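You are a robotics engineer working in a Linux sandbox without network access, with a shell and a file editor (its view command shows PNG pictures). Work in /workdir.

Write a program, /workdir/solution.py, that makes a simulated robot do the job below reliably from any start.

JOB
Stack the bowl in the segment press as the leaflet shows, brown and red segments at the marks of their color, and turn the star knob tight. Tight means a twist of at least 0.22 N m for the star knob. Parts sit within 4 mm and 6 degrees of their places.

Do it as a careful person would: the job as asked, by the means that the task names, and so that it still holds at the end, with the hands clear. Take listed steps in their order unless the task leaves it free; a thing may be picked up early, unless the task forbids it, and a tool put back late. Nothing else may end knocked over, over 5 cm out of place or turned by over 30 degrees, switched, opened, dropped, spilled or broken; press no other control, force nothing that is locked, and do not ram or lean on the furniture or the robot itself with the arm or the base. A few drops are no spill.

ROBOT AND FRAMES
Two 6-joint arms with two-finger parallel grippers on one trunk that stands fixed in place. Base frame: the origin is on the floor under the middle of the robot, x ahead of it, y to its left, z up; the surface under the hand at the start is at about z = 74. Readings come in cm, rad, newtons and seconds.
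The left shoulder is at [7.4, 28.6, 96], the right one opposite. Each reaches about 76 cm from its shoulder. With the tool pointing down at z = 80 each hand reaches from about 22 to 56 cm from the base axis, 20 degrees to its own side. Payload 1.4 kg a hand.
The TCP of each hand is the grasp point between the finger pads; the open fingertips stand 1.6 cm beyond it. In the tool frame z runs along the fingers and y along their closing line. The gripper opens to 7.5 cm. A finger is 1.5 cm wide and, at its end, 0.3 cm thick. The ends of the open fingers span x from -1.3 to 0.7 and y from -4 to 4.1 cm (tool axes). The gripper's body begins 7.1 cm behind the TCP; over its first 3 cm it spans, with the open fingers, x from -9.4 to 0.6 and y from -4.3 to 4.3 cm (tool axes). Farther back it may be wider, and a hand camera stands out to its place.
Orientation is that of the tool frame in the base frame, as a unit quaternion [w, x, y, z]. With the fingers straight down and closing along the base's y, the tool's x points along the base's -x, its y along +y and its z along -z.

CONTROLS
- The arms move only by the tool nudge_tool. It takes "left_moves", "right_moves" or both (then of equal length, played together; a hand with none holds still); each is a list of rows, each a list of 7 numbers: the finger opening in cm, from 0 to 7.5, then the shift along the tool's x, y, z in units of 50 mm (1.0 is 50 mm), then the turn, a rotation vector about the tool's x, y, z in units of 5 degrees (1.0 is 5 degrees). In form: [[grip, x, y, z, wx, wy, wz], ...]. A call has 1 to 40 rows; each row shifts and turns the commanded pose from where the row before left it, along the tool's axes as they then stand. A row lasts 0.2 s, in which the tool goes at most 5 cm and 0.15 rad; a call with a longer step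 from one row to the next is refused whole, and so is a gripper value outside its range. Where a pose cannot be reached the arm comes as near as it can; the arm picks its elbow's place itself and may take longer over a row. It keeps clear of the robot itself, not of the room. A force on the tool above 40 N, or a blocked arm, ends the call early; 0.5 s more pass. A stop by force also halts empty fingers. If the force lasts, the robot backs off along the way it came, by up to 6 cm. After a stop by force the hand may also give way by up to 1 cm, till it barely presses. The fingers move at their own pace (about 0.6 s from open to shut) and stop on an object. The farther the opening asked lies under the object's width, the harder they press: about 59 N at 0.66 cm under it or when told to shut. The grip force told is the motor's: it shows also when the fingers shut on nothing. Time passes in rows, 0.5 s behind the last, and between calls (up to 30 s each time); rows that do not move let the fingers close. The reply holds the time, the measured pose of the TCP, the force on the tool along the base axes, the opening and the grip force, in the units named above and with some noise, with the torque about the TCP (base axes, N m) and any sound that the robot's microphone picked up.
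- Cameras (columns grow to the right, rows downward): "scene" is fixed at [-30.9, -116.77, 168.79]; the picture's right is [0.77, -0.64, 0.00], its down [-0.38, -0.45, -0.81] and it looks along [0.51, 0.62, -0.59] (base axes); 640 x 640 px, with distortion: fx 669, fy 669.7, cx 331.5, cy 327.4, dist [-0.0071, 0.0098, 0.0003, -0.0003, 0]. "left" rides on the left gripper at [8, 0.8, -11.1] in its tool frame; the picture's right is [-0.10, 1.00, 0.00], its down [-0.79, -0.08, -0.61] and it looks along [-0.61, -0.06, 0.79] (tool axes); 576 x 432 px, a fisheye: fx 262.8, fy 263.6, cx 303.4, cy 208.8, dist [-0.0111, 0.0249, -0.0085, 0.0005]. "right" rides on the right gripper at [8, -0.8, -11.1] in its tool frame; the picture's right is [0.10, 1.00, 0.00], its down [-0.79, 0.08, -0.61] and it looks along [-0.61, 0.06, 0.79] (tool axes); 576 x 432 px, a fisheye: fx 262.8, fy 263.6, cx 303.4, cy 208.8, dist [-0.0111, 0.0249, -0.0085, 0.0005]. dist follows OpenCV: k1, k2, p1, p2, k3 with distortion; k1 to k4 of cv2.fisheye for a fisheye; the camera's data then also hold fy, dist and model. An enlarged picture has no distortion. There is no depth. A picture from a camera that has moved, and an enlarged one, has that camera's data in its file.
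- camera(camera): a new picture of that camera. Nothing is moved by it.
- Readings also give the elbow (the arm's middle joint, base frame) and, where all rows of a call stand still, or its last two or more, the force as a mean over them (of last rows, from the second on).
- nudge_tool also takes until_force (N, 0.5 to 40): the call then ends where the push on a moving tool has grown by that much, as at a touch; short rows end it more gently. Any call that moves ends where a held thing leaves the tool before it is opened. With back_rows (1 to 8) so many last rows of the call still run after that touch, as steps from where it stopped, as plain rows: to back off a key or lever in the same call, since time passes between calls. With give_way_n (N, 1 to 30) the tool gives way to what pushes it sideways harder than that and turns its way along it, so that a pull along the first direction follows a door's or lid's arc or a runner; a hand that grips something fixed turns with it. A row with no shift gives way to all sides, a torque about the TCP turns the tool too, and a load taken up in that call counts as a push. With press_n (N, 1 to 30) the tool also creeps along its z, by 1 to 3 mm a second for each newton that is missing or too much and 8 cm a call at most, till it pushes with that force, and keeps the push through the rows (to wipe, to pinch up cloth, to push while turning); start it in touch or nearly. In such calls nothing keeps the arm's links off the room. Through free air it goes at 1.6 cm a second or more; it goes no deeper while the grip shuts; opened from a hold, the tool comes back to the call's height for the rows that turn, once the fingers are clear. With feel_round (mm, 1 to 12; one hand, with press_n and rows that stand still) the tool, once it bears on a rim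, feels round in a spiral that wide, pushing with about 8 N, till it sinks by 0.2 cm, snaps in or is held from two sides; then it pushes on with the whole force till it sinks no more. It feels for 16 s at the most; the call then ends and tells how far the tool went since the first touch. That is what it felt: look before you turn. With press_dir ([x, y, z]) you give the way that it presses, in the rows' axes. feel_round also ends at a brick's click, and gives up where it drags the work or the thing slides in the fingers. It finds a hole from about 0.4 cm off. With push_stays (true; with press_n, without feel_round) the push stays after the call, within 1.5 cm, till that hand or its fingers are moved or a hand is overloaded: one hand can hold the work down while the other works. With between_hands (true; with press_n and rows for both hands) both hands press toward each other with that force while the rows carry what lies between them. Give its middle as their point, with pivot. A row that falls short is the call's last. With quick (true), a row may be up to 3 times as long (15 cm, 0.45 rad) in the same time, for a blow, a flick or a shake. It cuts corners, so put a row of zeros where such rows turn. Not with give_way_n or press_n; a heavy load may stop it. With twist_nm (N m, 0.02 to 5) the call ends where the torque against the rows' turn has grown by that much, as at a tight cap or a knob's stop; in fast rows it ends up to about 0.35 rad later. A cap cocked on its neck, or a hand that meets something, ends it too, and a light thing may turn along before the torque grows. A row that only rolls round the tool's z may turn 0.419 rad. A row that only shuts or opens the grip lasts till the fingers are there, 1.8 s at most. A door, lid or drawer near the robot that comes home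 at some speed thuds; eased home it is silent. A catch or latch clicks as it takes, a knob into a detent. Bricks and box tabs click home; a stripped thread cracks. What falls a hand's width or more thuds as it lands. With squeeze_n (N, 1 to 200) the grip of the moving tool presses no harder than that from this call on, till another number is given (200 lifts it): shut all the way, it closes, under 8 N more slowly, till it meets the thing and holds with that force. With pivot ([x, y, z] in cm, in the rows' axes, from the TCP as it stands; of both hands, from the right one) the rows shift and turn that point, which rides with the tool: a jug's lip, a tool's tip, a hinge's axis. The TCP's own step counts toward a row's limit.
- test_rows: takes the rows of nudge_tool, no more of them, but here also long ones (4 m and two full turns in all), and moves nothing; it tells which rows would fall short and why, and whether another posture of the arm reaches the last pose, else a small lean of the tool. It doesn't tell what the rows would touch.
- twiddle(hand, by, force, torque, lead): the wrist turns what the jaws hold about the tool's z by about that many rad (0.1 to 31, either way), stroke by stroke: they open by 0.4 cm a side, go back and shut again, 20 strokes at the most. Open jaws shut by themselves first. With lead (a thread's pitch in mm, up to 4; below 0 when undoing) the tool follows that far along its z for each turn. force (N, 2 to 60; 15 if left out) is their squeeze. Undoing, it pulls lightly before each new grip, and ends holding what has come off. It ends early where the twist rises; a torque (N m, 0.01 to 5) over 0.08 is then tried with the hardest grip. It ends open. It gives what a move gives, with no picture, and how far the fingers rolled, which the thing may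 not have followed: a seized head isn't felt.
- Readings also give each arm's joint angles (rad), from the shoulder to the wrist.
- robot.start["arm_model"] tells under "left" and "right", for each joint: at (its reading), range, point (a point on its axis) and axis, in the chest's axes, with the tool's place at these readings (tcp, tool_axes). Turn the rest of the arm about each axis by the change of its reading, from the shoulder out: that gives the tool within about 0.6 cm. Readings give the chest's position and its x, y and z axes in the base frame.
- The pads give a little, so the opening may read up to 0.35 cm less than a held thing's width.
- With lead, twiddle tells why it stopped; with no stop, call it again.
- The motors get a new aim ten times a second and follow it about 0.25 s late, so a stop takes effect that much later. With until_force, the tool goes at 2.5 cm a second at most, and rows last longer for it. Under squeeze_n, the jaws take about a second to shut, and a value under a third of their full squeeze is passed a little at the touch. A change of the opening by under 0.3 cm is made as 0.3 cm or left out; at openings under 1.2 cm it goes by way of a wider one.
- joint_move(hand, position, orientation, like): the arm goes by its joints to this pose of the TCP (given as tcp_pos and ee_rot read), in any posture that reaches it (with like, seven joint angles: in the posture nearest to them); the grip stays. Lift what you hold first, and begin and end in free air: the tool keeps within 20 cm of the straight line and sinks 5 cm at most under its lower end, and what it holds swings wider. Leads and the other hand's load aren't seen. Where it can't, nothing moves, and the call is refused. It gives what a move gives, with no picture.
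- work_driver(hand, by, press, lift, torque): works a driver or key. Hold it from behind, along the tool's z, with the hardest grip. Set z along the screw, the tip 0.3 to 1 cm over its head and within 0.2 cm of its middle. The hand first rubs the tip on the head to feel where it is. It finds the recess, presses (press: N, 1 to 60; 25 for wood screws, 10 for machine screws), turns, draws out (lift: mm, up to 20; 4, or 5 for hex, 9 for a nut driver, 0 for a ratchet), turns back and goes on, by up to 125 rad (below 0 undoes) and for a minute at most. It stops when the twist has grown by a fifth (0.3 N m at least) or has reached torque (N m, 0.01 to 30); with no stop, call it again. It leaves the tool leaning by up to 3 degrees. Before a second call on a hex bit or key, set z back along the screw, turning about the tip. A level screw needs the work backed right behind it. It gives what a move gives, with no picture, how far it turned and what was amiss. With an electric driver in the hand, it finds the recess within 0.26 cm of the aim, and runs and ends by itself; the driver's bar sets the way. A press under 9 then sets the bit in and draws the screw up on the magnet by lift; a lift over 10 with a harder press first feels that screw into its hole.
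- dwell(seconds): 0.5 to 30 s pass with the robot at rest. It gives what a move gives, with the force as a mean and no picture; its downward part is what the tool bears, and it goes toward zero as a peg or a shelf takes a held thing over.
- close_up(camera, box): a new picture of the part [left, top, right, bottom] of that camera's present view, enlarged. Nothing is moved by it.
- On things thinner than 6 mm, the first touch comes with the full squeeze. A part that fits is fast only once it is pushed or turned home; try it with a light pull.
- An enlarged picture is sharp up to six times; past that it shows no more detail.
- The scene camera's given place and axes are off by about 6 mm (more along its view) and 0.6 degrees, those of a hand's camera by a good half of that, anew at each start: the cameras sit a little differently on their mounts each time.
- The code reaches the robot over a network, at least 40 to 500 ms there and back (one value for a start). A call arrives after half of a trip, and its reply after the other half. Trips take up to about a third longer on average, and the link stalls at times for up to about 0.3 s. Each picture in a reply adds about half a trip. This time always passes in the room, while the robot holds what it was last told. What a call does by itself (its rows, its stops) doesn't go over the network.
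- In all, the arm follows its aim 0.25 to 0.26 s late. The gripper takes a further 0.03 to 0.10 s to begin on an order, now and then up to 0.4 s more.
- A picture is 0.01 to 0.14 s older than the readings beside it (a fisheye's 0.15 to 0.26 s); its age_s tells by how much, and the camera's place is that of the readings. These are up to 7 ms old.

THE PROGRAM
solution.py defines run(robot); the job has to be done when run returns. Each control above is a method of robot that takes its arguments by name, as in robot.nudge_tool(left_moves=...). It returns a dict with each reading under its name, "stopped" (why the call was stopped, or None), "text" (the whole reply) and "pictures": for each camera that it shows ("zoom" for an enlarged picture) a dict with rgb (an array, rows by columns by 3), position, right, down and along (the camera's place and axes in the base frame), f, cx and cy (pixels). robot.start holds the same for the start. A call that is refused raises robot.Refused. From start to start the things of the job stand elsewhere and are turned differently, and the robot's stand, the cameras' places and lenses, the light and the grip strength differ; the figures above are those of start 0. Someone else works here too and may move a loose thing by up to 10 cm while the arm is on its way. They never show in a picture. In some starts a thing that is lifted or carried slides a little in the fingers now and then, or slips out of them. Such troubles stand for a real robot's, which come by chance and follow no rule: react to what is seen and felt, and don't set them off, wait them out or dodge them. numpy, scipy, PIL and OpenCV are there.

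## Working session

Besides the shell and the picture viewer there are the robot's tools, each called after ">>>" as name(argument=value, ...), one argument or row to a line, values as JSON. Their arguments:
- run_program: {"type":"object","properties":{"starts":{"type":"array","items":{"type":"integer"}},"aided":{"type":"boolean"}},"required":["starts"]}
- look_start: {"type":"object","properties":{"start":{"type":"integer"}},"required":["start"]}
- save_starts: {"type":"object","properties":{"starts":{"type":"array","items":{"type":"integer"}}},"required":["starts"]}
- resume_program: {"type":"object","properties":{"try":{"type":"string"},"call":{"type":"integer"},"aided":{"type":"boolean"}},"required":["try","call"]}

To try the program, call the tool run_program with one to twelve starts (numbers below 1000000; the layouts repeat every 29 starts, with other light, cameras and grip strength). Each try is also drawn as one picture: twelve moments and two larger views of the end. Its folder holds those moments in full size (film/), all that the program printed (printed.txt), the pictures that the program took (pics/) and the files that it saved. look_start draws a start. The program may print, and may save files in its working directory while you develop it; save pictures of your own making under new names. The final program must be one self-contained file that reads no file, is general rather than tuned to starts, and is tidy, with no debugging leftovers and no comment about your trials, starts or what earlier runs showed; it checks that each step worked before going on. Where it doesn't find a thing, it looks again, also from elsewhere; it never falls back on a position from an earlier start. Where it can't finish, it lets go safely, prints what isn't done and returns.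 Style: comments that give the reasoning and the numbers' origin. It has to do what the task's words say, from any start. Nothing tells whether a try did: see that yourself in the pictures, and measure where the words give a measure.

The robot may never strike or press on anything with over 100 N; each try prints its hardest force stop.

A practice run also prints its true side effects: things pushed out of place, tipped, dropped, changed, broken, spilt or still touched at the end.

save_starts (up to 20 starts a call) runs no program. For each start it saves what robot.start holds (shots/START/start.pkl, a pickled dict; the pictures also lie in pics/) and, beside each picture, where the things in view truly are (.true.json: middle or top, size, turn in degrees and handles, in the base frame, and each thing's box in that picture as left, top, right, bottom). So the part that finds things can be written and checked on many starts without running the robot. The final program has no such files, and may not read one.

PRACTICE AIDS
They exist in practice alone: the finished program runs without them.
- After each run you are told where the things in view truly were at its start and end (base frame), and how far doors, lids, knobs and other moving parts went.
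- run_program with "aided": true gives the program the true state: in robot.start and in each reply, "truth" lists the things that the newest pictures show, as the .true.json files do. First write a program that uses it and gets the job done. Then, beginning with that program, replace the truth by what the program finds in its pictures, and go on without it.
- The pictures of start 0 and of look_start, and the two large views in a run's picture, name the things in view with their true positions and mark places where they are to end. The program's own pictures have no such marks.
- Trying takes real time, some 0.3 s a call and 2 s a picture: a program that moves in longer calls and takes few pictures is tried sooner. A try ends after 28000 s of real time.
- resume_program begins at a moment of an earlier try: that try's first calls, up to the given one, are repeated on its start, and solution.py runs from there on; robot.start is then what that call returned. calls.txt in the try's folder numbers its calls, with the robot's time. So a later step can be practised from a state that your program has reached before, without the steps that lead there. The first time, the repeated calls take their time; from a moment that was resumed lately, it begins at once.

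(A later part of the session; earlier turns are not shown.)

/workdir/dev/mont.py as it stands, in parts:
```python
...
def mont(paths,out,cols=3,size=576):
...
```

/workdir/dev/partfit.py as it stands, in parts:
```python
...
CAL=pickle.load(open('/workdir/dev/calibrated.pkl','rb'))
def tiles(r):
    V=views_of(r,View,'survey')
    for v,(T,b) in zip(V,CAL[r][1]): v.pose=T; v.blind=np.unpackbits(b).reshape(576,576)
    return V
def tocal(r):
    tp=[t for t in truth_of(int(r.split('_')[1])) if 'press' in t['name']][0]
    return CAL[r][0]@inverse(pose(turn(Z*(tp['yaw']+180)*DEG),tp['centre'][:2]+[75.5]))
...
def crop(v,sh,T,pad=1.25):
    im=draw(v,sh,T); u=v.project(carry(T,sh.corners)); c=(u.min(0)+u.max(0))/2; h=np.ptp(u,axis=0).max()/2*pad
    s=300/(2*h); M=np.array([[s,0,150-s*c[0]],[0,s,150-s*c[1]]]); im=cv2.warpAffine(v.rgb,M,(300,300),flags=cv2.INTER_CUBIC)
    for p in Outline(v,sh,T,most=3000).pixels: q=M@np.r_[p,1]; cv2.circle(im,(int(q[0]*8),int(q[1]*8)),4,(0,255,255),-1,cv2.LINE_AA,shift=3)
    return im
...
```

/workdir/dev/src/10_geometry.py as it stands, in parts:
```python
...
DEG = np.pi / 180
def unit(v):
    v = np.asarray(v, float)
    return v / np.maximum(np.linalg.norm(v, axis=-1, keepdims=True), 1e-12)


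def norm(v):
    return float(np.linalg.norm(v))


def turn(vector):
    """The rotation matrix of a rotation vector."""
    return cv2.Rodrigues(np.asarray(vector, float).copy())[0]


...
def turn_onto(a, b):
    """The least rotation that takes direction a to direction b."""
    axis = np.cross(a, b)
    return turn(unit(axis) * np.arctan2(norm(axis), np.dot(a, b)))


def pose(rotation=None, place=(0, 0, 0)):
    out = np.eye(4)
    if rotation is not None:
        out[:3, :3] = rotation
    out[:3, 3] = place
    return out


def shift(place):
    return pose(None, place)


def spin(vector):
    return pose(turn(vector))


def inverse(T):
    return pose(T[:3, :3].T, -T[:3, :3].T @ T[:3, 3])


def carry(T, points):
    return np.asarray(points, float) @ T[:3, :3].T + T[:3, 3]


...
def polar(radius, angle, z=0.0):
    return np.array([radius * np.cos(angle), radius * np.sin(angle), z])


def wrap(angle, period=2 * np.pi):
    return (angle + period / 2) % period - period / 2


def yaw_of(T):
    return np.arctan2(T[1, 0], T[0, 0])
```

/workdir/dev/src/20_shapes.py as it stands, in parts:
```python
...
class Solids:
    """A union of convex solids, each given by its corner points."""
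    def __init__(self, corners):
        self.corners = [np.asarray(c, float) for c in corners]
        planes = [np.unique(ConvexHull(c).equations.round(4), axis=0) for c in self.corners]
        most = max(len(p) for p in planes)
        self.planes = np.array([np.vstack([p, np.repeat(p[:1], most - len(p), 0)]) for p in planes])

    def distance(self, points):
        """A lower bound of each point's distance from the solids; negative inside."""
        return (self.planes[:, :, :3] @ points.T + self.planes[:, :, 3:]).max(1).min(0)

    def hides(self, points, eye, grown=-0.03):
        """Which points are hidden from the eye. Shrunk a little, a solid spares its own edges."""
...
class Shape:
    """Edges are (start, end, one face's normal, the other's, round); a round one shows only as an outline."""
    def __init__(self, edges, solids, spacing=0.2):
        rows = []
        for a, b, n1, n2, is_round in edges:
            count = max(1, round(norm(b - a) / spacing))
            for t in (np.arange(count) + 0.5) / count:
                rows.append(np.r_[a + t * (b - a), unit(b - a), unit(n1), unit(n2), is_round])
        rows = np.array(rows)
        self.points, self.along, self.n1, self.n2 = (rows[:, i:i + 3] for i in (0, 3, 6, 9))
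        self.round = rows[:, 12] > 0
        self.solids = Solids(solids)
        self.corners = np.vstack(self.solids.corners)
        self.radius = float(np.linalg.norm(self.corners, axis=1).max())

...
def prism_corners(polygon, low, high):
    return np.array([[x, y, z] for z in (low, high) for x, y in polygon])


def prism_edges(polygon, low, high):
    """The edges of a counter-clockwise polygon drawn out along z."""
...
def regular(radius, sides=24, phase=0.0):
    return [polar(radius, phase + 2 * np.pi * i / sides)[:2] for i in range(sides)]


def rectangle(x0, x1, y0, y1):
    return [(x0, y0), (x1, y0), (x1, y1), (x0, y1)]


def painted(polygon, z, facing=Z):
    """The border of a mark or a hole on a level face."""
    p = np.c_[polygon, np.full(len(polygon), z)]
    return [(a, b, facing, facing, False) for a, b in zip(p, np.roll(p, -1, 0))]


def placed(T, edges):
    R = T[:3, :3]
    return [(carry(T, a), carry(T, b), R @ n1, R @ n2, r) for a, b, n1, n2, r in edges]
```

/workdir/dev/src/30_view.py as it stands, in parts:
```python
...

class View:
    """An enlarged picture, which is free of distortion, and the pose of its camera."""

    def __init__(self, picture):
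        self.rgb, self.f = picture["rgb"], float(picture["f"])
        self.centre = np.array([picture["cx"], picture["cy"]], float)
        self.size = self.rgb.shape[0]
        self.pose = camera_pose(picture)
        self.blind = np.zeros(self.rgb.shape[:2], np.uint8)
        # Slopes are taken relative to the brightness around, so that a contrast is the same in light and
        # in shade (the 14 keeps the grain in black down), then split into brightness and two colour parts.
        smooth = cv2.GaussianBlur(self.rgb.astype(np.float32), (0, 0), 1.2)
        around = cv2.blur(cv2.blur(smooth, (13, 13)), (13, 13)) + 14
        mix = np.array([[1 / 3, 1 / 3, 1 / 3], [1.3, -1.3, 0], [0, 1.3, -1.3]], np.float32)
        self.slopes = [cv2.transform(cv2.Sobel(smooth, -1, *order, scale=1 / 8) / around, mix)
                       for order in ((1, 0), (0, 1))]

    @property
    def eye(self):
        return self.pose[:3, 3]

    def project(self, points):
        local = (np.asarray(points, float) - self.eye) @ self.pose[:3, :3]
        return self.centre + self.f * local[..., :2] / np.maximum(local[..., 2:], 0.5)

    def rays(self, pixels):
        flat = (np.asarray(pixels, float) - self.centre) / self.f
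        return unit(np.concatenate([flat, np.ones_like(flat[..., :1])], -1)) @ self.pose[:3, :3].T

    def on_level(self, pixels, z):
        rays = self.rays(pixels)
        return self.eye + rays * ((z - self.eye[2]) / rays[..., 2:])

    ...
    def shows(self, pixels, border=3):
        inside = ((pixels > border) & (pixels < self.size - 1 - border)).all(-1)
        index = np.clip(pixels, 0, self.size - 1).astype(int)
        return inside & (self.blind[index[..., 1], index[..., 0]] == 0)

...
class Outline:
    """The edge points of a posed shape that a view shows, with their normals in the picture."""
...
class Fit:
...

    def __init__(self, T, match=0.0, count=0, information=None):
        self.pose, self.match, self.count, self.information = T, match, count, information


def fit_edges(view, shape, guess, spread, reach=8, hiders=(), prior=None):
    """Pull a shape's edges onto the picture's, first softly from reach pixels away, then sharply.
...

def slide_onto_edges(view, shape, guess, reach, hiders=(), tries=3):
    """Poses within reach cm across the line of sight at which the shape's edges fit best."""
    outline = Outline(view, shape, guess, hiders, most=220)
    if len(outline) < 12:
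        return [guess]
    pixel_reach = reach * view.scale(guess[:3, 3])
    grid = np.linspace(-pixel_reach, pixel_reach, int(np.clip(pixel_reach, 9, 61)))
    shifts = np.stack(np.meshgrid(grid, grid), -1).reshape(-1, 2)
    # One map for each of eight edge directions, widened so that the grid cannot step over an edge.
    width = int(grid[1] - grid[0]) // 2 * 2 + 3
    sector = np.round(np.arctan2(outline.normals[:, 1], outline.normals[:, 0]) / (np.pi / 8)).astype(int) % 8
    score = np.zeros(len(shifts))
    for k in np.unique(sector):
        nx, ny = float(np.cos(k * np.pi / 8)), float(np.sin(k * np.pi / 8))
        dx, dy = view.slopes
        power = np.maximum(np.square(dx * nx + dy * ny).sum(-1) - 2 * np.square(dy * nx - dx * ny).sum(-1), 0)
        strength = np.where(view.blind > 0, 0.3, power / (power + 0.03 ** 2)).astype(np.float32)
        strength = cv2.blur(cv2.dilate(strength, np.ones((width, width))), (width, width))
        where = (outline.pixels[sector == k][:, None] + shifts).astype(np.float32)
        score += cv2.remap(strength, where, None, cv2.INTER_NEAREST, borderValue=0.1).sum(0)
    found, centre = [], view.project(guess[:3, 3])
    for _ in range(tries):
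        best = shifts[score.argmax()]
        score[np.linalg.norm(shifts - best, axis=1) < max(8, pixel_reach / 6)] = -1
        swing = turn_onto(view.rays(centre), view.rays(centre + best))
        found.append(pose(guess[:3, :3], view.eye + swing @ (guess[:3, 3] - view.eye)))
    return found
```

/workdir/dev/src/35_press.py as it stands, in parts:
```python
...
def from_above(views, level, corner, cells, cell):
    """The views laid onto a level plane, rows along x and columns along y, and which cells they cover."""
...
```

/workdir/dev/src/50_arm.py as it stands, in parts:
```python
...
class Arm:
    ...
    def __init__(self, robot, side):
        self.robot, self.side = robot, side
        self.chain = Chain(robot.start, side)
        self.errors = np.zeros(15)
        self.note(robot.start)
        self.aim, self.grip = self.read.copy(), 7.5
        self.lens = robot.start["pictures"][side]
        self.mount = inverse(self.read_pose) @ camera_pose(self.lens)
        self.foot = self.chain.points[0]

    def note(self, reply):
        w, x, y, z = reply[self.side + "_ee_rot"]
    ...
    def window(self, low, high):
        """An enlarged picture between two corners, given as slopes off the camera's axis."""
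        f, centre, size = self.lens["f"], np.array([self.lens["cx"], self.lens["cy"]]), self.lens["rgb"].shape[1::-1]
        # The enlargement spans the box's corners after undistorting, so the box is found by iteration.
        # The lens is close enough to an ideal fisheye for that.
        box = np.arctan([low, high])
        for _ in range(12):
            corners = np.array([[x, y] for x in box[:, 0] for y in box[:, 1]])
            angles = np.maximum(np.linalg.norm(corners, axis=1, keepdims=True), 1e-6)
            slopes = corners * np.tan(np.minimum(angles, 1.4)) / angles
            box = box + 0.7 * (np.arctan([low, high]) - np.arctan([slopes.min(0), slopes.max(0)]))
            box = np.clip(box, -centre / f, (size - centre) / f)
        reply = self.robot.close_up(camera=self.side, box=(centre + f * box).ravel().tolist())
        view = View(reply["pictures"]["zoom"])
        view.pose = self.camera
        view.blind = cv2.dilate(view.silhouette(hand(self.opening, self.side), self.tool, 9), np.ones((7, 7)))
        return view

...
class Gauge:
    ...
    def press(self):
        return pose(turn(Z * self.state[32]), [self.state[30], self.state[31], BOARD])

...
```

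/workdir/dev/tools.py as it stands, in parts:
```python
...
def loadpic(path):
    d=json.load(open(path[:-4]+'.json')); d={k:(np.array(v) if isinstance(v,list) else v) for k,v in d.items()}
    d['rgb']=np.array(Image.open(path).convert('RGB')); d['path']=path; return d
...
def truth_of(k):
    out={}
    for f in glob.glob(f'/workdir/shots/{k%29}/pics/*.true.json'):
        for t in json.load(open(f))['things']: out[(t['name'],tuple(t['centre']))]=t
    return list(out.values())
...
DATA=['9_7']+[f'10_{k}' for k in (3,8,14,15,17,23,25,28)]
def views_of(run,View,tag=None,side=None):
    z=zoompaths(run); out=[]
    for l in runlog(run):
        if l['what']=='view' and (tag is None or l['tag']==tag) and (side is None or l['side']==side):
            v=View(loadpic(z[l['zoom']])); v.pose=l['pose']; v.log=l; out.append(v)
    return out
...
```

View /tmp/a.png

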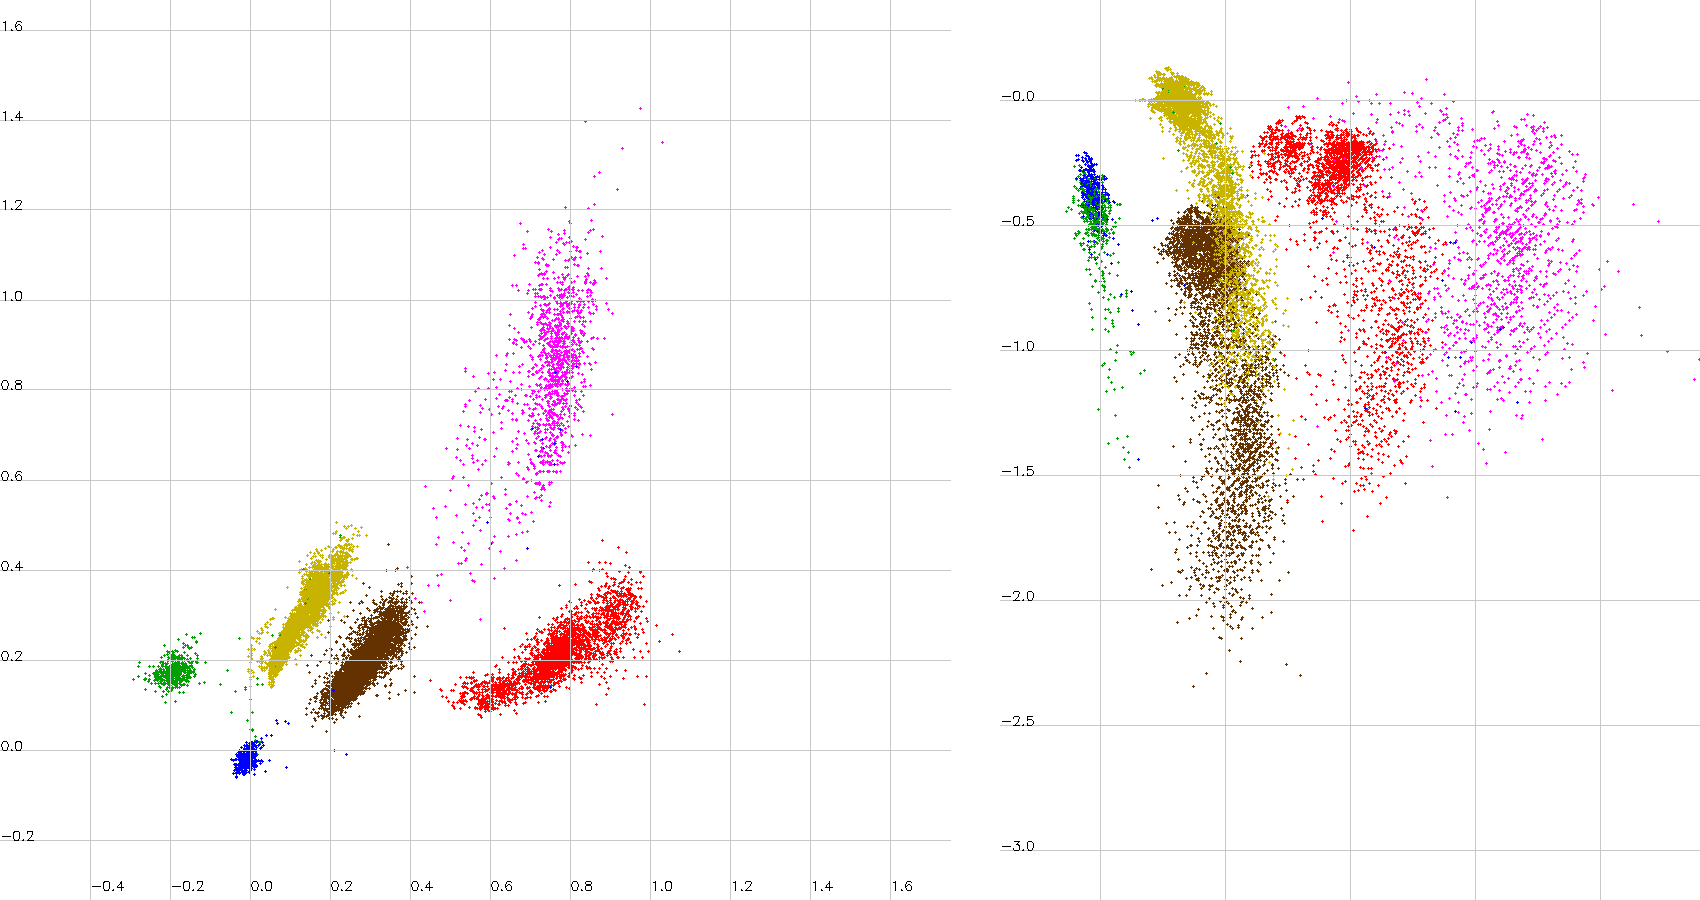

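```bash
cd /workdir; python3 - <<'E'
p='dev/src/30_view.py'; s=open(p).read()
a=s.index('class View:'); b=s.index('    @property\n    def eye')
s=s[:a]+'''# Each material's colours lie along a line in (ln R/G, ln G/B), with the grey of the board at zero.
HUES = {"grey": (-0.02, -0.02, 0.04, 0.03), "green": (-0.22, 0.18, -0.14, 0.22), "maple": (0.05, 0.19, 0.26, 0.5),
        "walnut": (0.19, 0.1, 0.41, 0.35), "padauk": (0.58, 0.12, 1.0, 0.38), "orange": (0.56, 0.48, 0.83, 1.2),
        "yellow": (0.12, 0.85, 0.25, 1.5)}


def hue_table():
    grid = np.stack(np.mgrid[:256, :256], -1) / 100 - 0.6
    distances = []
    for line in HUES.values():
        start, span = np.array(line[:2]), np.subtract(line[2:], line[:2])
        share = np.clip((grid - start) @ span / (span @ span), 0, 1)
        distances.append(np.linalg.norm(grid - start - share[..., None] * span, axis=-1))
    return np.argmin(distances, 0)


HUE_TABLE = hue_table()


def chroma(rgb, grey):
    logs = np.log((rgb + np.float32(4)) / np.asarray(grey, np.float32))
    return logs[..., :2] - logs[..., 1:]


class View:
    """A square picture free of distortion, with the pose of its camera and a mask of what the hand hides."""

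    def __init__(self, rgb, f, centre, camera, grey):
        self.rgb, self.f, self.centre, self.pose, self.grey = rgb, float(f), np.array(centre, float), camera, grey
        self.size = rgb.shape[0]
        self.blind = np.zeros(rgb.shape[:2], np.uint8)
        self.maps = {}

    @functools.cached_property
    def smooth(self):
        return cv2.GaussianBlur(self.rgb.astype(np.float32), (0, 0), 1.2)

    @functools.cached_property
    def slopes(self):
        """Slopes relative to the brightness around, so that a contrast is the same in light and in shade
        (the 14 keeps the grain in black down), split into brightness and two colour parts."""
        around = cv2.blur(cv2.blur(self.smooth, (13, 13)), (13, 13)) + 14
        mix = np.array([[1 / 3, 1 / 3, 1 / 3], [1.3, -1.3, 0], [0, 1.3, -1.3]], np.float32)
        return [cv2.transform(cv2.Sobel(self.smooth, -1, *order, scale=1 / 8) / around, mix)
                for order in ((1, 0), (0, 1))]

    @functools.cached_property
    def hues(self):
        index = np.clip((chroma(self.smooth, self.grey) + 0.6) * 100, 0, 255).astype(np.uint8)
        return HUE_TABLE[index[..., 0], index[..., 1]]

    def mask(self, colour):
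        """Which pixels have a material's colour. Steel is grey, or mirrors the table; black is dark grey."""
        if colour == "steel":
            return self.mask("grey") | self.mask("green")
        if colour == "black":
            value = self.smooth.max(-1)
            return self.mask("grey") & (value < 0.66 * max(np.percentile(value[::4, ::4], 70), 0.8 * self.grey[1]))
        return self.hues == list(HUES).index(colour)

    def edge_map(self, sector, width):
        """From 0 to 1, whether an edge with one of eight directions passes within about width pixels."""
        if (sector, width) not in self.maps:
            nx, ny = float(np.cos(sector * np.pi / 8)), float(np.sin(sector * np.pi / 8))
            dx, dy = self.slopes
            power = np.maximum(np.square(dx * nx + dy * ny).sum(-1) - 2 * np.square(dy * nx - dx * ny).sum(-1), 0)
            strength = np.where(self.blind > 0, 0.3, power / (power + 0.03 ** 2)).astype(np.float32)
            self.maps[sector, width] = cv2.blur(cv2.dilate(strength, np.ones((width, width))), (width, width))
        return self.maps[sector, width]

    def towards(self, point, radius, scale):
        """The view of a camera in the same place that looks straight at a point, at scale pixels per cm."""
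        size, distance = int(2 * radius * scale) + 1, norm(point - self.eye)
        camera = pose(turn_onto(self.pose[:3, 2], unit(point - self.eye)) @ self.pose[:3, :3], self.eye)
        part = View(np.zeros((size, size, 3)), scale * distance, [size // 2] * 2, camera, self.grey)
        pixels = self.project(self.eye + 10 * part.rays(np.stack(np.mgrid[:size, :size][::-1], -1)))
        shrink = self.scale(point) / scale
        source = cv2.GaussianBlur(self.rgb, (0, 0), 0.4 * shrink) if shrink > 1.5 else self.rgb
        part.rgb = cv2.remap(source, pixels.astype(np.float32), None, cv2.INTER_LINEAR, None, cv2.BORDER_REPLICATE)
        part.blind = (~self.shows(pixels, 1)).astype(np.uint8)
        return part

'''+s[b:]
a=s.index('def slide_onto_edges')
s=s[:a]+'''def edge_scores(outline, shifts, width):
    """The share of an outline that lies on the picture's edges, for each shift in pixels."""
    sectors = np.round(np.arctan2(outline.normals[:, 1], outline.normals[:, 0]) / (np.pi / 8)).astype(int) % 8
    scores = np.zeros(len(shifts))
    for sector in np.unique(sectors):
        where = (outline.pixels[sectors == sector][:, None] + shifts).astype(np.float32)
        scores += cv2.remap(outline.view.edge_map(sector, width), where, None, cv2.INTER_NEAREST).sum(0)
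    return scores / max(len(outline), 1)


def square_grid(reach, step):
    line = step * np.arange(-(reach // step), reach // step + 1)
    return np.stack(np.meshgrid(line, line), -1).reshape(-1, 2)


def swung(view, T, pixels):
    """T moved across the line of sight by so many pixels."""
    centre = view.project(T[:3, 3])
    return pose(T[:3, :3], view.eye + view.rays(centre + pixels) * norm(T[:3, 3] - view.eye))


def slide_onto_edges(view, shape, guess, reach, hiders=(), tries=3):
    """Poses within reach cm across the line of sight at which the shape's edges fit best."""
    pixel_reach = reach * view.scale(guess[:3, 3])
    step = max(2, int(pixel_reach / 25))
    shifts = square_grid(pixel_reach, step)
    scores = edge_scores(Outline(view, shape, guess, hiders, most=220), shifts, step // 2 * 2 + 3)
    found = []
    for _ in range(tries):
        best = shifts[scores.argmax()]
        scores[np.linalg.norm(shifts - best, axis=1) < max(8, pixel_reach / 6)] = -1
        found.append(swung(view, guess, best))
    return found
'''
s=s.replace('''    def __init__(self, T, match=0.0, count=0, information=None):
        self.pose, self.match, self.count, self.information = T, match, count, information
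''','''    def __init__(self, T, match=0.0, count=0, information=None):
        self.pose, self.match, self.count, self.information = T, match, count, information
        self.score = 0.0
''')
open(p,'w').write(s)
p='dev/src/50_arm.py'; s=open(p).read()
s=s.replace('''        view = View(reply["pictures"]["zoom"])
        view.pose = self.camera
''','''        picture = reply["pictures"]["zoom"]
        view = View(picture["rgb"], picture["f"], [picture["cx"], picture["cy"]], self.camera, self.grey)
''').replace('''        self.foot = self.chain.points[0]
''','''        self.foot = self.chain.points[0]
        self.grey = np.full(3, 140.0)  # the board's colour as this camera sees it, once that is measured
''')
open(p,'w').write(s)
p='dev/tools.py'; s=open(p).read()
s=s.replace("v=View(loadpic(z[l['zoom']])); v.pose=l['pose'];","d=loadpic(z[l['zoom']]); v=View(d['rgb'],d['f'],[d['cx'],d['cy']],l['pose'],l.get('grey',np.full(3,140.)));")
open(p,'w').write(s)
p='dev/src/20_shapes.py'; s=open(p).read()
s=s.replace('''        self.planes = np.array([np.vstack([p, np.repeat(p[:1], most - len(p), 0)]) for p in planes])
''','''        self.planes = np.array([np.vstack([p, np.repeat(p[:1], most - len(p), 0)]) for p in planes])
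        self.points = np.vstack(self.corners)
        self.middle = (self.points.min(0) + self.points.max(0)) / 2
        self.radius = float(np.linalg.norm(self.points - self.middle, axis=1).max())
''').replace('''        self.corners = np.vstack(self.solids.corners)
''','''        self.corners = self.solids.points
''')
open(p,'w').write(s)
E
cat > dev/src/37_parts.py <<'E'
# ---------------------------------------------------------------------------------------------
# The loose parts. Each has its origin at half height, with z up as it sits in the press.
# ---------------------------------------------------------------------------------------------
class Kind:
    """A sort of part.

    folds: how often it repeats in a turn about z (0 if it is round). flips: whether upside down is the same.
    rests: the ways it can lie, as the direction that then points down.
    pinches: (where the fingertips go, closing direction, width, extra cost).
    slack: how far it may be let go tilted and still fall into the intended rest.
    """

    def __init__(self, name, colour, shape, folds, flips, rests, pinches, squeeze, slack=0.0):
        self.name, self.colour, self.shape, self.folds = name, colour, shape, folds
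        self.rests, self.pinches, self.squeeze, self.slack = unit(rests), pinches, squeeze, slack
        self.solids, self.radius = shape.solids, shape.radius
        self.half = float(shape.corners[:, 2].max())
        steps = folds or 24
        self.symmetries = np.array([spin(Z * 2 * np.pi * k / steps) @ spin(X * np.pi * flip)
                                    for flip in range(1 + flips) for k in range(steps)])

    def lying(self, down, yaw):
        """The pose in which it lies on z = 0 with that direction down."""
        R = turn(Z * yaw) @ (turn(X * np.pi) if down[2] > 0.999 else turn_onto(down, -Z))
        return pose(R, -Z * (self.shape.corners @ R[2]).min())

    def nearest_rest(self, T):
        """The rest that a pose is nearest to, as a direction of this very pose, and the angle to it."""
        down = -T[2, :3]
        rests = np.vstack([self.rests @ S[:3, :3].T for S in self.symmetries])
        best = rests[(rests @ down).argmax()]
        return best, float(np.arccos(min(best @ down, 1.0)))

    def like(self, T, model):
        """The description of pose T, among those that symmetry allows, which is nearest to a model pose."""
        T = max((T @ S for S in self.symmetries), key=lambda pose_: np.trace(model[:3, :3].T @ pose_[:3, :3]))
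        return T if self.folds else T @ spin(Z * yaw_of(inverse(T) @ model))


def cylinder(radius, low, high, sides=24):
    return prism_edges(regular(radius, sides), low, high), [prism_corners(regular(radius, sides), low, high)]


def across(width, z, count):
    return [(Z * z, polar(1, np.pi * k / count), width, 0.0) for k in range(count)]


def segment_kind(wood):
    """A twelfth of a ring, with its long face toward +x."""
    polygon = [(-1.2, -1.195), (1.2, -1.84), (1.2, 1.84), (-1.2, 1.195)]
    shape = Shape(prism_edges(polygon, -1.1, 1.1), [prism_corners(polygon, -1.1, 1.1)], 0.15)
    # The slanted faces give a poorer hold than the parallel ones, but only they can turn it off its long face.
    pinches = [(0 * X, X, 2.4, 0.0), (0 * X, Z, 2.2, 0.0), (0.1 * X, Y, 3.4, 1.5)]
    return Kind(wood + " segment", wood, shape, 1, True, [-Z, X, -X, polar(1, 105 * DEG)], pinches, 25, 20 * DEG)


def ring_kind(wood, outer, inner):
    """A twelve-sided ring, 1.9 high; outer and inner are the distances of its flats from the axis."""
    out, hole = (regular(r / np.cos(15 * DEG), 12, 15 * DEG) for r in (outer, inner))
    shape = Shape(prism_edges(out, -0.95, 0.95) + prism_edges(hole[::-1], -0.95, 0.95),
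                  [prism_corners([out[k - 1], out[k], hole[k], hole[k - 1]], -0.95, 0.95) for k in range(12)])
    pinches = [(polar((outer + inner) / 2, angle, -0.25), polar(1, angle), outer - inner, 0.0) for angle in POCKETS]
    return Kind(wood + " ring", wood, shape, 12, True, [-Z], pinches, 45)


def spider_kind():
    """A hub with three fins, whose chamfered steps lie 1 mm inside the three rings."""
    low, profile, steps = -3.55, [(1.0, -3.55)], []
    for radius, top in ((5.1, -0.83), (4.0, 1.1), (3.0, 3.05)):
        corners = [(radius, low), (radius, top - 0.54), (radius - 0.32, top)]
        profile, steps, low = profile + corners, steps + [[(0, low), *corners, (0, top)]], top
    hub, solids = cylinder(1.13, -3.55, 3.55, 16)
    edges = [e for e in hub if e[1][2] > 0] + painted(regular(0.55, 12), 3.55)
    fin = [e for e in prism_edges(profile + [(1.0, low)], -0.31, 0.31) if max(e[0][0], e[1][0]) > 1.1]
    pinches = []
    for angle in np.arange(3) * 120 * DEG:
        T = spin(Z * angle) @ spin(X * 90 * DEG)
        edges += placed(T, fin)
        solids += [carry(T, prism_corners(step, -0.31, 0.31)) for step in steps]
        pinches += [(polar(r, angle, z), polar(1, angle + 90 * DEG), 0.62, cost)
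                    for r, z, cost in ((2.4, 0.6, 0.0), (2.7, -0.8, 0.0), (3.4, -1.2, 0.3))]
    lying = polar(np.cos(15 * DEG), 60 * DEG, np.sin(15 * DEG))
    return Kind("spider", "orange", Shape(edges, solids), 3, False, [-Z, lying], pinches, 30, 20 * DEG)


def disc_kind():
    (plate, plate_solid), (foot, foot_solid) = cylinder(4.17, -1.5, 0, 36), cylinder(2.38, 0.01, 1.5)
    shape = Shape(plate + foot + painted(regular(0.55, 12), 1.5), plate_solid + foot_solid)
    return Kind("base disc", "walnut", shape, 0, False, [-Z], across(4.76, 0.45, 12), 30)


def washer_kind():
    edges, solids = cylinder(1.71, -0.75, 0.75)
    edges += painted(regular(0.57, 12), 0.75) + painted(regular(0.57, 12), -0.75, -Z)
    return Kind("washer", "steel", Shape(edges, solids, 0.1), 0, True, [-Z, X], across(3.42, 0.0, 12), 25, 30 * DEG)


def knob_kind():
    """A hub under a core with six lobes. Black on black, only its outline and its top's rim can be seen."""
    hub, solids = cylinder(0.95, -1.45, -0.15, 16)
    edges = [e for e in hub if e[1][2] < -1.4 or e[4]] + painted(regular(1.5), 1.38)
    solids.append(prism_corners(regular(1.45, 12), -0.15, 1.45))
    lobe, (lobe_solid,) = cylinder(0.69, -0.15, 1.3, 16)
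    for angle in POCKETS[::2]:
        T = spin(Z * angle) @ shift(X * 1.69)
        edges += placed(T, [e[:4] + (True,) for e in lobe if e[0][0] + e[1][0] > -0.5])
        solids.append(carry(T, lobe_solid))
    return Kind("star knob", "black", Shape(edges, solids, 0.1), 6, False, [-Z, Z, polar(1, 30 * DEG)],
                across(4.76, 0.3, 3), 25)


MAPLE, WALNUT, PADAUK = (segment_kind(wood) for wood in ("maple", "walnut", "padauk"))
RINGS = [ring_kind("walnut", 7.6, 5.2), ring_kind("maple", 6.5, 4.1), ring_kind("padauk", 5.4, 3.1)]
SPIDER, DISC, WASHER, KNOB = spider_kind(), disc_kind(), washer_kind(), knob_kind()
# How many there are, the largest first: a piece of a ring could otherwise pass for a segment.
STOCK = {**dict.fromkeys([*RINGS, SPIDER, DISC], 1), MAPLE: 6, WALNUT: 3, PADAUK: 3, KNOB: 1, WASHER: 1}
E
cat > dev/src/38_find.py <<'E'
# ---------------------------------------------------------------------------------------------
# Finding the board and the parts in pictures. A body is a pair of solids and their pose.
# ---------------------------------------------------------------------------------------------
class Ground:
    """The board of 87 x 40 cm on the table; its origin is the middle of its top."""

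    HALF = np.array([20.0, 43.5])
    SOLIDS = Solids([prism_corners(rectangle(-20, 20, -43.5, 43.5), TABLE - BOARD, 0)])

    def __init__(self, views, near):
        """The board is where a frame of the table's green fits round a field without green."""
        cell, corner = 0.25, np.asarray(near[:2]) - [45, 75]
        picture, seen = from_above(views, BOARD, corner, (400, 600), cell)
        red_green, green_blue = np.moveaxis(chroma(picture, [1, 1, 1]), -1, 0)
        green = (red_green < -0.07) & (red_green - green_blue < -0.2)
        votes, best = (seen * np.where(green, 1, -0.5)).astype(np.float32), -np.inf
        for yaw in np.arange(-12, 12.1, 0.5) * DEG:
            local = (np.stack(np.mgrid[-130:131, -205:206], -1) * cell) @ turn(Z * yaw)[:2, :2]
            outside = (np.abs(local) - self.HALF).max(-1)
            scores = cv2.matchTemplate(votes, (np.sign(outside) * (np.abs(outside) < 3)).astype(np.float32),
                                       cv2.TM_CCORR)
            if scores.max() > best:
                best, index = scores.max(), np.unravel_index(scores.argmax(), scores.shape)
                self.pose = pose(turn(Z * yaw), [*(corner + cell * np.add(index, [130, 205])), BOARD])

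    def outside(self, points):
        """How far points lie outside the board's outline; negative over it."""
        return (np.abs(carry(inverse(self.pose), points)[..., :2]) - self.HALF).max(-1)

    def level(self, points):
        return np.where(self.outside(points) < 0, BOARD, TABLE)

    def grey(self, views):
        """The board's colour in these views; most of it is bare."""
        points = carry(self.pose, [[x, y, 0] for x in range(-18, 19) for y in range(-42, 43)])
        pixels = [(view, view.project(points)) for view in views]
        colours = np.vstack([view.rgb[tuple(p[view.shows(p)].astype(int).T[::-1])] for view, p in pixels]) + 4.0
        hues = chroma(colours, [1, 1, 1])
        return np.median(colours[np.abs(hues - np.median(hues, 0)).max(1) < 0.06], 0)

    def region(self, view):
        """The pixels in which parts may show: the board and a strip of the table round it."""
        strip = Solids([prism_corners(rectangle(-33, 26, -58, 58), TABLE - BOARD, 1)])
        points = view.on_level(np.stack(np.mgrid[:view.size:4, :view.size:4][::-1], -1), BOARD + 0.5)
        inside = (strip.distance(carry(inverse(self.pose), points.reshape(-1, 3))) < 0).reshape(points.shape[:2])
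        return cv2.resize(inside.astype(np.uint8), (view.size, view.size), interpolation=cv2.INTER_NEAREST) > 0

    def rim(self, view):
        """The pixels of the board's edge, whose plywood looks like maple."""
        mask = np.zeros((view.size, view.size), np.uint8)
        corners = np.c_[rectangle(-20, 20, -43.5, 43.5), np.zeros(4)]
        for a, b in zip(corners, np.roll(corners, -1, 0)):
            line = carry(self.pose, np.linspace(a, b, 30))
            line = line[(line - view.eye) @ view.pose[:3, 2] > 4]
            facing = np.cross(self.pose[:3, :3] @ (b - a), Z) @ (view.eye - carry(self.pose, a)) > 0
            for piece in zip(line, line[1:]):
                pixels = view.project(np.vstack([piece, piece - Z * (BOARD - TABLE) * facing]))
                hull = cv2.convexHull(np.clip(pixels, -3000, 3000).astype(np.int32))
                cv2.fillConvexPoly(mask, hull, 1)
                cv2.polylines(mask, [hull], True, 1, int(np.clip(0.9 * view.scale(piece[0]), 1, 100)))
        return mask > 0


def in_line(view, point, radius, bodies):
    """The bodies that overlap, as the camera sees them, a ball round a point."""
    ray, out = unit(point - view.eye), []
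    for solids, T in bodies:
        middle = carry(T, solids.middle) - view.eye
        if middle @ ray > -solids.radius and norm(np.cross(middle, ray)) < solids.radius + 1.2 * radius:
            out.append((solids, T))
    return out


def covered(view, bodies, grown=0.0):
    """The pixels that show the bodies, or lie within grown cm of them."""
    mask = np.zeros((view.size, view.size), np.uint8)
    for solids, T in bodies:
        middle = carry(T, solids.middle)
        if (middle - view.eye) @ view.pose[:3, 2] > 0.6 * solids.radius:
            pixels = 2 * int(min(grown * view.scale(middle), 25)) + 1
            mask |= cv2.dilate(view.silhouette(solids, T), np.ones((pixels, pixels)))
    return mask > 0


def band_round(silhouette, pixels):
    return cv2.dilate(silhouette, np.ones((2 * pixels + 3,) * 2)) - cv2.dilate(silhouette, np.ones((3, 3)))


def rate(view, kind, fit, others):
    """Give a fit its score from 0 to 1: its edges match, it has its colour, and that colour ends with it."""
    silhouette = view.silhouette(kind.solids, fit.pose)
    judged = (view.blind == 0) & ~others
    inside, mask = (cv2.erode(silhouette, np.ones((3, 3))) > 0) & judged, view.mask(kind.colour)
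    if inside.sum() > 0.3 * silhouette.sum() and fit.count:
        band = (band_round(silhouette, max(2, int(0.4 * view.scale(fit.pose[:3, 3])))) > 0) & judged
        spill = 0.0 if kind is WASHER else (mask & band).sum() / max(band.sum(), 1)
        fit.score = (0.35 + 0.65 * fit.match) * min(1.0, 0.1 + mask[inside].mean()) * (1 - 0.6 * spill)
    return fit


def orientations(kind, leaning):
    """Poses on z = 0 in which the part may lie; leaning ones are tipped over an edge."""
    poses = []
    for down in kind.rests:
        repeats = kind.folds if abs(down[2]) > 0.99 else 1 + kind.flips * (abs(down[0]) > 0.99)
        yaws = np.arange(0, 360 / repeats, min(15, 120 / repeats) * (1 + leaning)) if repeats else [0]
        poses += [kind.lying(down, yaw * DEG) for yaw in yaws]
    if leaning:
        tilt = np.arctan2(1.5, 1.1 * kind.radius)
        turned = [turn(polar(tilt, way)) @ T[:3, :3] for T in poses for way in POCKETS[::2]]
        poses = [pose(R, -Z * (kind.shape.corners @ R[2]).min()) for R in turned]
    return poses


def search(view, kind, point, reach, bodies, ground, guesses=None):
    """The best fit of a part within reach of a point, from any rest or from the guessed poses.

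    Outlines are compared in a small picture. Parts at the board's edge or on the press may lean.
    """
    small = view.towards(point, kind.radius + reach + 1.2, np.clip(45 / kind.radius, 9, 18))
    bodies = in_line(view, point, kind.radius + reach, bodies)
    in_front = [(solids, T) for solids, T in bodies if solids is not PRESS.solids]
    others, scale = covered(small, in_front), small.scale(point)
    vague = (small.blind > 0) | others | (ground.rim(small) if kind.colour == "maple" else False)
    colour = np.where(vague, 0.4, small.mask(kind.colour)).astype(np.float32)
    uneven = abs(ground.outside(point)) < kind.radius or point[2] > BOARD + kind.half + 1.5

    def best_of(poses, tilt):
        ranked = []
        for T in poses:
            start, fill, span = np.zeros(2), 0.0, reach * scale
            if kind is not WASHER:
                silhouette = small.silhouette(kind.solids, T)
                template = silhouette - 0.7 * band_round(silhouette, int(0.5 * scale)).astype(np.float32)
                cut = int(reach * scale)
                fills = cv2.matchTemplate(colour, template[cut:-cut, cut:-cut], cv2.TM_CCORR) / silhouette.sum()
                start, fill, span = np.subtract(cv2.minMaxLoc(fills)[3], cut), fills.max(), 4
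            shifts = start + square_grid(span, 2)
            edges = edge_scores(Outline(small, kind.shape, T, most=90), shifts, 3)
            ranked.append((fill + edges.max(), swung(small, T, shifts[edges.argmax()])))
        fits = []
        for _, T in sorted(ranked, key=lambda entry: -entry[0])[:5]:
            spread = [1.5, 1.5, 1.0 if uneven else 0.25, tilt, tilt, 0.3]
            if guesses is None and not uneven:
                T[:3, 3] = small.on_level(small.project(T[:3, 3]), BOARD if ground.outside(point) < 0 else TABLE)
                T[:3, 3] = small.on_level(small.project(T[:3, 3]), T[2, 3] - (kind.shape.corners @ T[2, :3]).min())
            fits.append(rate(small, kind, fit_edges(small, kind.shape, T, spread, 6, bodies), others))
        return max(fits, key=lambda fit: fit.score), tilt

    def laid(poses):
        floor = max(ground.level(point), point[2] - kind.half - 1.0) if uneven else ground.level(point)
        return [pose(T[:3, :3], small.on_level(small.centre, floor + T[2, 3])) for T in poses]

    poses = guesses or laid(orientations(kind, False))
    fit, tilt = best_of(poses, 0.015)
    if uneven:
        # A free tilt always fits a little better, so it has to win clearly.
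        loose = [best_of(poses, 0.2)]
        if guesses is None and max(fit.score, loose[0][0].score) < 0.85:
            loose.append(best_of(laid(orientations(kind, True)), 0.2))
        fit, tilt = max([(fit, tilt)] + loose, key=lambda entry: entry[0].score - 0.2 * entry[1])
    if fit.count and view.scale(point) > 1.2 * scale:
        spread = [1.5, 1.5, 1.0 if uneven else 0.25, tilt, tilt, 0.3]
        fine = fit_edges(view, kind.shape, fit.pose, spread, int(2.5 * view.scale(point) / scale), bodies)
        fit.pose, fit.information = fine.pose, fine.information
    return fit


def seeds(view, kind, bodies, ground):
    """Places in a view where a part may be that the bodies do not explain: (promise, point, reach)."""
    free = ground.region(view) & (view.blind == 0) & ~covered(view, bodies, 0.5)
    if kind is WASHER:
        # Steel has no colour of its own; its hole and its highlights show as spots.
        grey = np.log(view.smooth.mean(-1) + 14)
        spots = cv2.cornerMinEigenVal(cv2.GaussianBlur(grey, (0, 0), 1.5), 11)
        mask = (spots > 2.5e-4) & free & view.mask("steel")
    else:
        mask = view.mask(kind.colour) & free & ~(ground.rim(view) if kind.colour == "maple" else False)
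    mask = cv2.morphologyEx(mask.astype(np.uint8), cv2.MORPH_OPEN, np.ones((3, 3)))
    count, labels, boxes, _ = cv2.connectedComponentsWithStats(mask)
    cut = np.unique(labels[cv2.dilate(np.pad(view.blind[2:-2, 2:-2], 2, constant_values=1), np.ones((5, 5))) > 0])
    found = []
    for label in np.flatnonzero(boxes[:, 4] > 25)[1:]:
        x, y, width, height, area = boxes[label]
        point = view.on_level(np.array([x + width / 2, y + height / 2]), BOARD + kind.half)
        point = view.on_level(view.project(point), ground.level(point) + kind.half)
        scale = view.scale(point)
        size = max(width, height) / scale / 2
        if size < 2.5 * kind.radius + 3 and area / scale ** 2 > (0.15 if kind is WASHER else 0.45 * kind.radius ** 2):
            promise = (0.4 if label in cut else 1) / norm(point - view.eye)
            found.append((promise, point, np.clip(size - 0.7 * kind.radius, 1.6, 5) + 2 * (label in cut)))
    return found


def discover(views, kind, bodies, ground, least=0.62):
    """Fits of all parts of a kind that the views show besides the bodies, the best first."""
    found, tried = [], []
    for _ in range(3):  # parts that touch form one blob, which gives them up one after the other
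        known = list(bodies) + [(kind.solids, fit.pose) for fit in found]
        places = [(*seed, view) for view in views for seed in seeds(view, kind, known, ground)]
        before = len(found)
        for _, point, reach, view in sorted(places, key=lambda place: -place[0])[:30]:
            if any(norm(point - fit.pose[:3, 3]) < kind.radius for fit in found[before:]) or \
                    any(view is old and norm(point - spot) < 0.7 for old, spot in tried):
                continue
            tried.append((view, point))
            fit = search(view, kind, point, reach, list(bodies) + [(kind.solids, f.pose) for f in found], ground)
            apart = all(norm(fit.pose[:3, 3] - other.pose[:3, 3]) > 1.9 for other in found)
            if fit.score > least and apart:
                found.append(fit)
        if len(found) == before:
            break
    return sorted(found, key=lambda fit: -fit.score)
E
cat > dev/t_find.py <<'E'
from partfit import *
import time
ims=[]
for r in (sys.argv[1:] or DATA):
    V=tiles(r); P=CAL[r][0]; t=time.time(); g=Ground(V,P[:3,3]); print(r,'board',(g.pose[:2,3]-P[:2,3]).round(1),round(yaw_of(g.pose)/DEG,1),'%.1fs'%(time.time()-t))
    for side in('left','right'):
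        W=[v for v in V if v.log['side']==side]; grey=g.grey(W)
        for v in W: v.grey=grey
    bodies=[(PRESS.solids,P)]; C=tocal(r); truth=truth_of(int(r.split('_')[1])); line=''
    for kind,n in STOCK.items():
        t=time.time(); F=discover(V,kind,bodies,g); line+=f' | {kind.name[:8]} {time.time()-t:.1f}s'
        for i,f in enumerate(F):
            down,ang=kind.nearest_rest(f.pose); tilt=np.degrees(np.arccos(abs(f.pose[2,2])))
            tt=[x for x in truth if kind.name in x['name'] and 'spider' not in x['name']]
            line+=f' {"EXTRA" if i>=n else ""}{f.score:.2f}'+(f't{tilt:.0f}' if tilt>4 else '')
            if tt:
                x=min(tt,key=lambda x:norm(carry(C,x['centre'])-f.pose[:3,3])); d=norm(carry(C,x['centre'])-f.pose[:3,3]); xt=min(x['tilt'],180-x['tilt'])
                if d>.8 or abs(xt-tilt)>6 or ('seg' in x['name'] and x['tilt']==0 and abs(wrap(yaw_of(f.pose)-yaw_of(C)-(x['yaw']+90)*DEG))>.15): line+=f'[BAD d{d:.1f} t{xt}]'
            if i>=n or f.score<.75 or tilt>4 or line.endswith(']'):
                v=max(V,key=lambda v:v.scale(f.pose[:3,3])*v.shows(v.project(carry(f.pose,kind.shape.corners))).mean()**3*((f.pose[:3,3]-v.eye)@v.pose[:3,2]>5))
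                im=crop(v,kind.shape,f.pose,1.5); cv2.putText(im,f'{r} {kind.name} {f.score:.2f}',(3,18),0,.6,(255,255,0),2); ims.append(im)
        if len(F)<n: line+=' MISSING'
        bodies+=[(kind.solids,f.pose) for f in F[:n]]
    print(line)
mont(ims[:40],'/tmp/a.png',8,220)
E
cd dev; time python3 t_find.py 9_7 10_3 10_23
```

```text
9_7 board [ 9.2 -0.2] -0.5 0.8sTraceback (most recent call last):
  File "/workdir/dev/t_find.py", line 11, in <module>
    t=time.time(); F=discover(V,kind,bodies,g); line+=f' | {kind.name[:8]} {time.time()-t:.1f}s'
                     ~~~~~~~~^^^^^^^^^^^^^^^^^
  File "/workdir/dev/src/38_find.py", line 207, in discover
    fit = search(view, kind, point, reach, list(bodies) + [(kind.solids, f.pose) for f in found], ground)
  File "/workdir/dev/src/38_find.py", line 154, in search
    poses = guesses or laid(orientations(kind, False))
                            ~~~~~~~~~~~~^^^^^^^^^^^^^
  File "/workdir/dev/src/38_find.py", line 105, in orientations
    repeats = kind.folds if abs(down[2]) > 0.99 else 1 + kind.flips * (abs(down[0]) > 0.99)
                                                         ^^^^^^^^^^
AttributeError: 'Kind' object has no attribute 'flips'

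real	0m4.841s
user	0m4.507s
sys	0m0.336s
```

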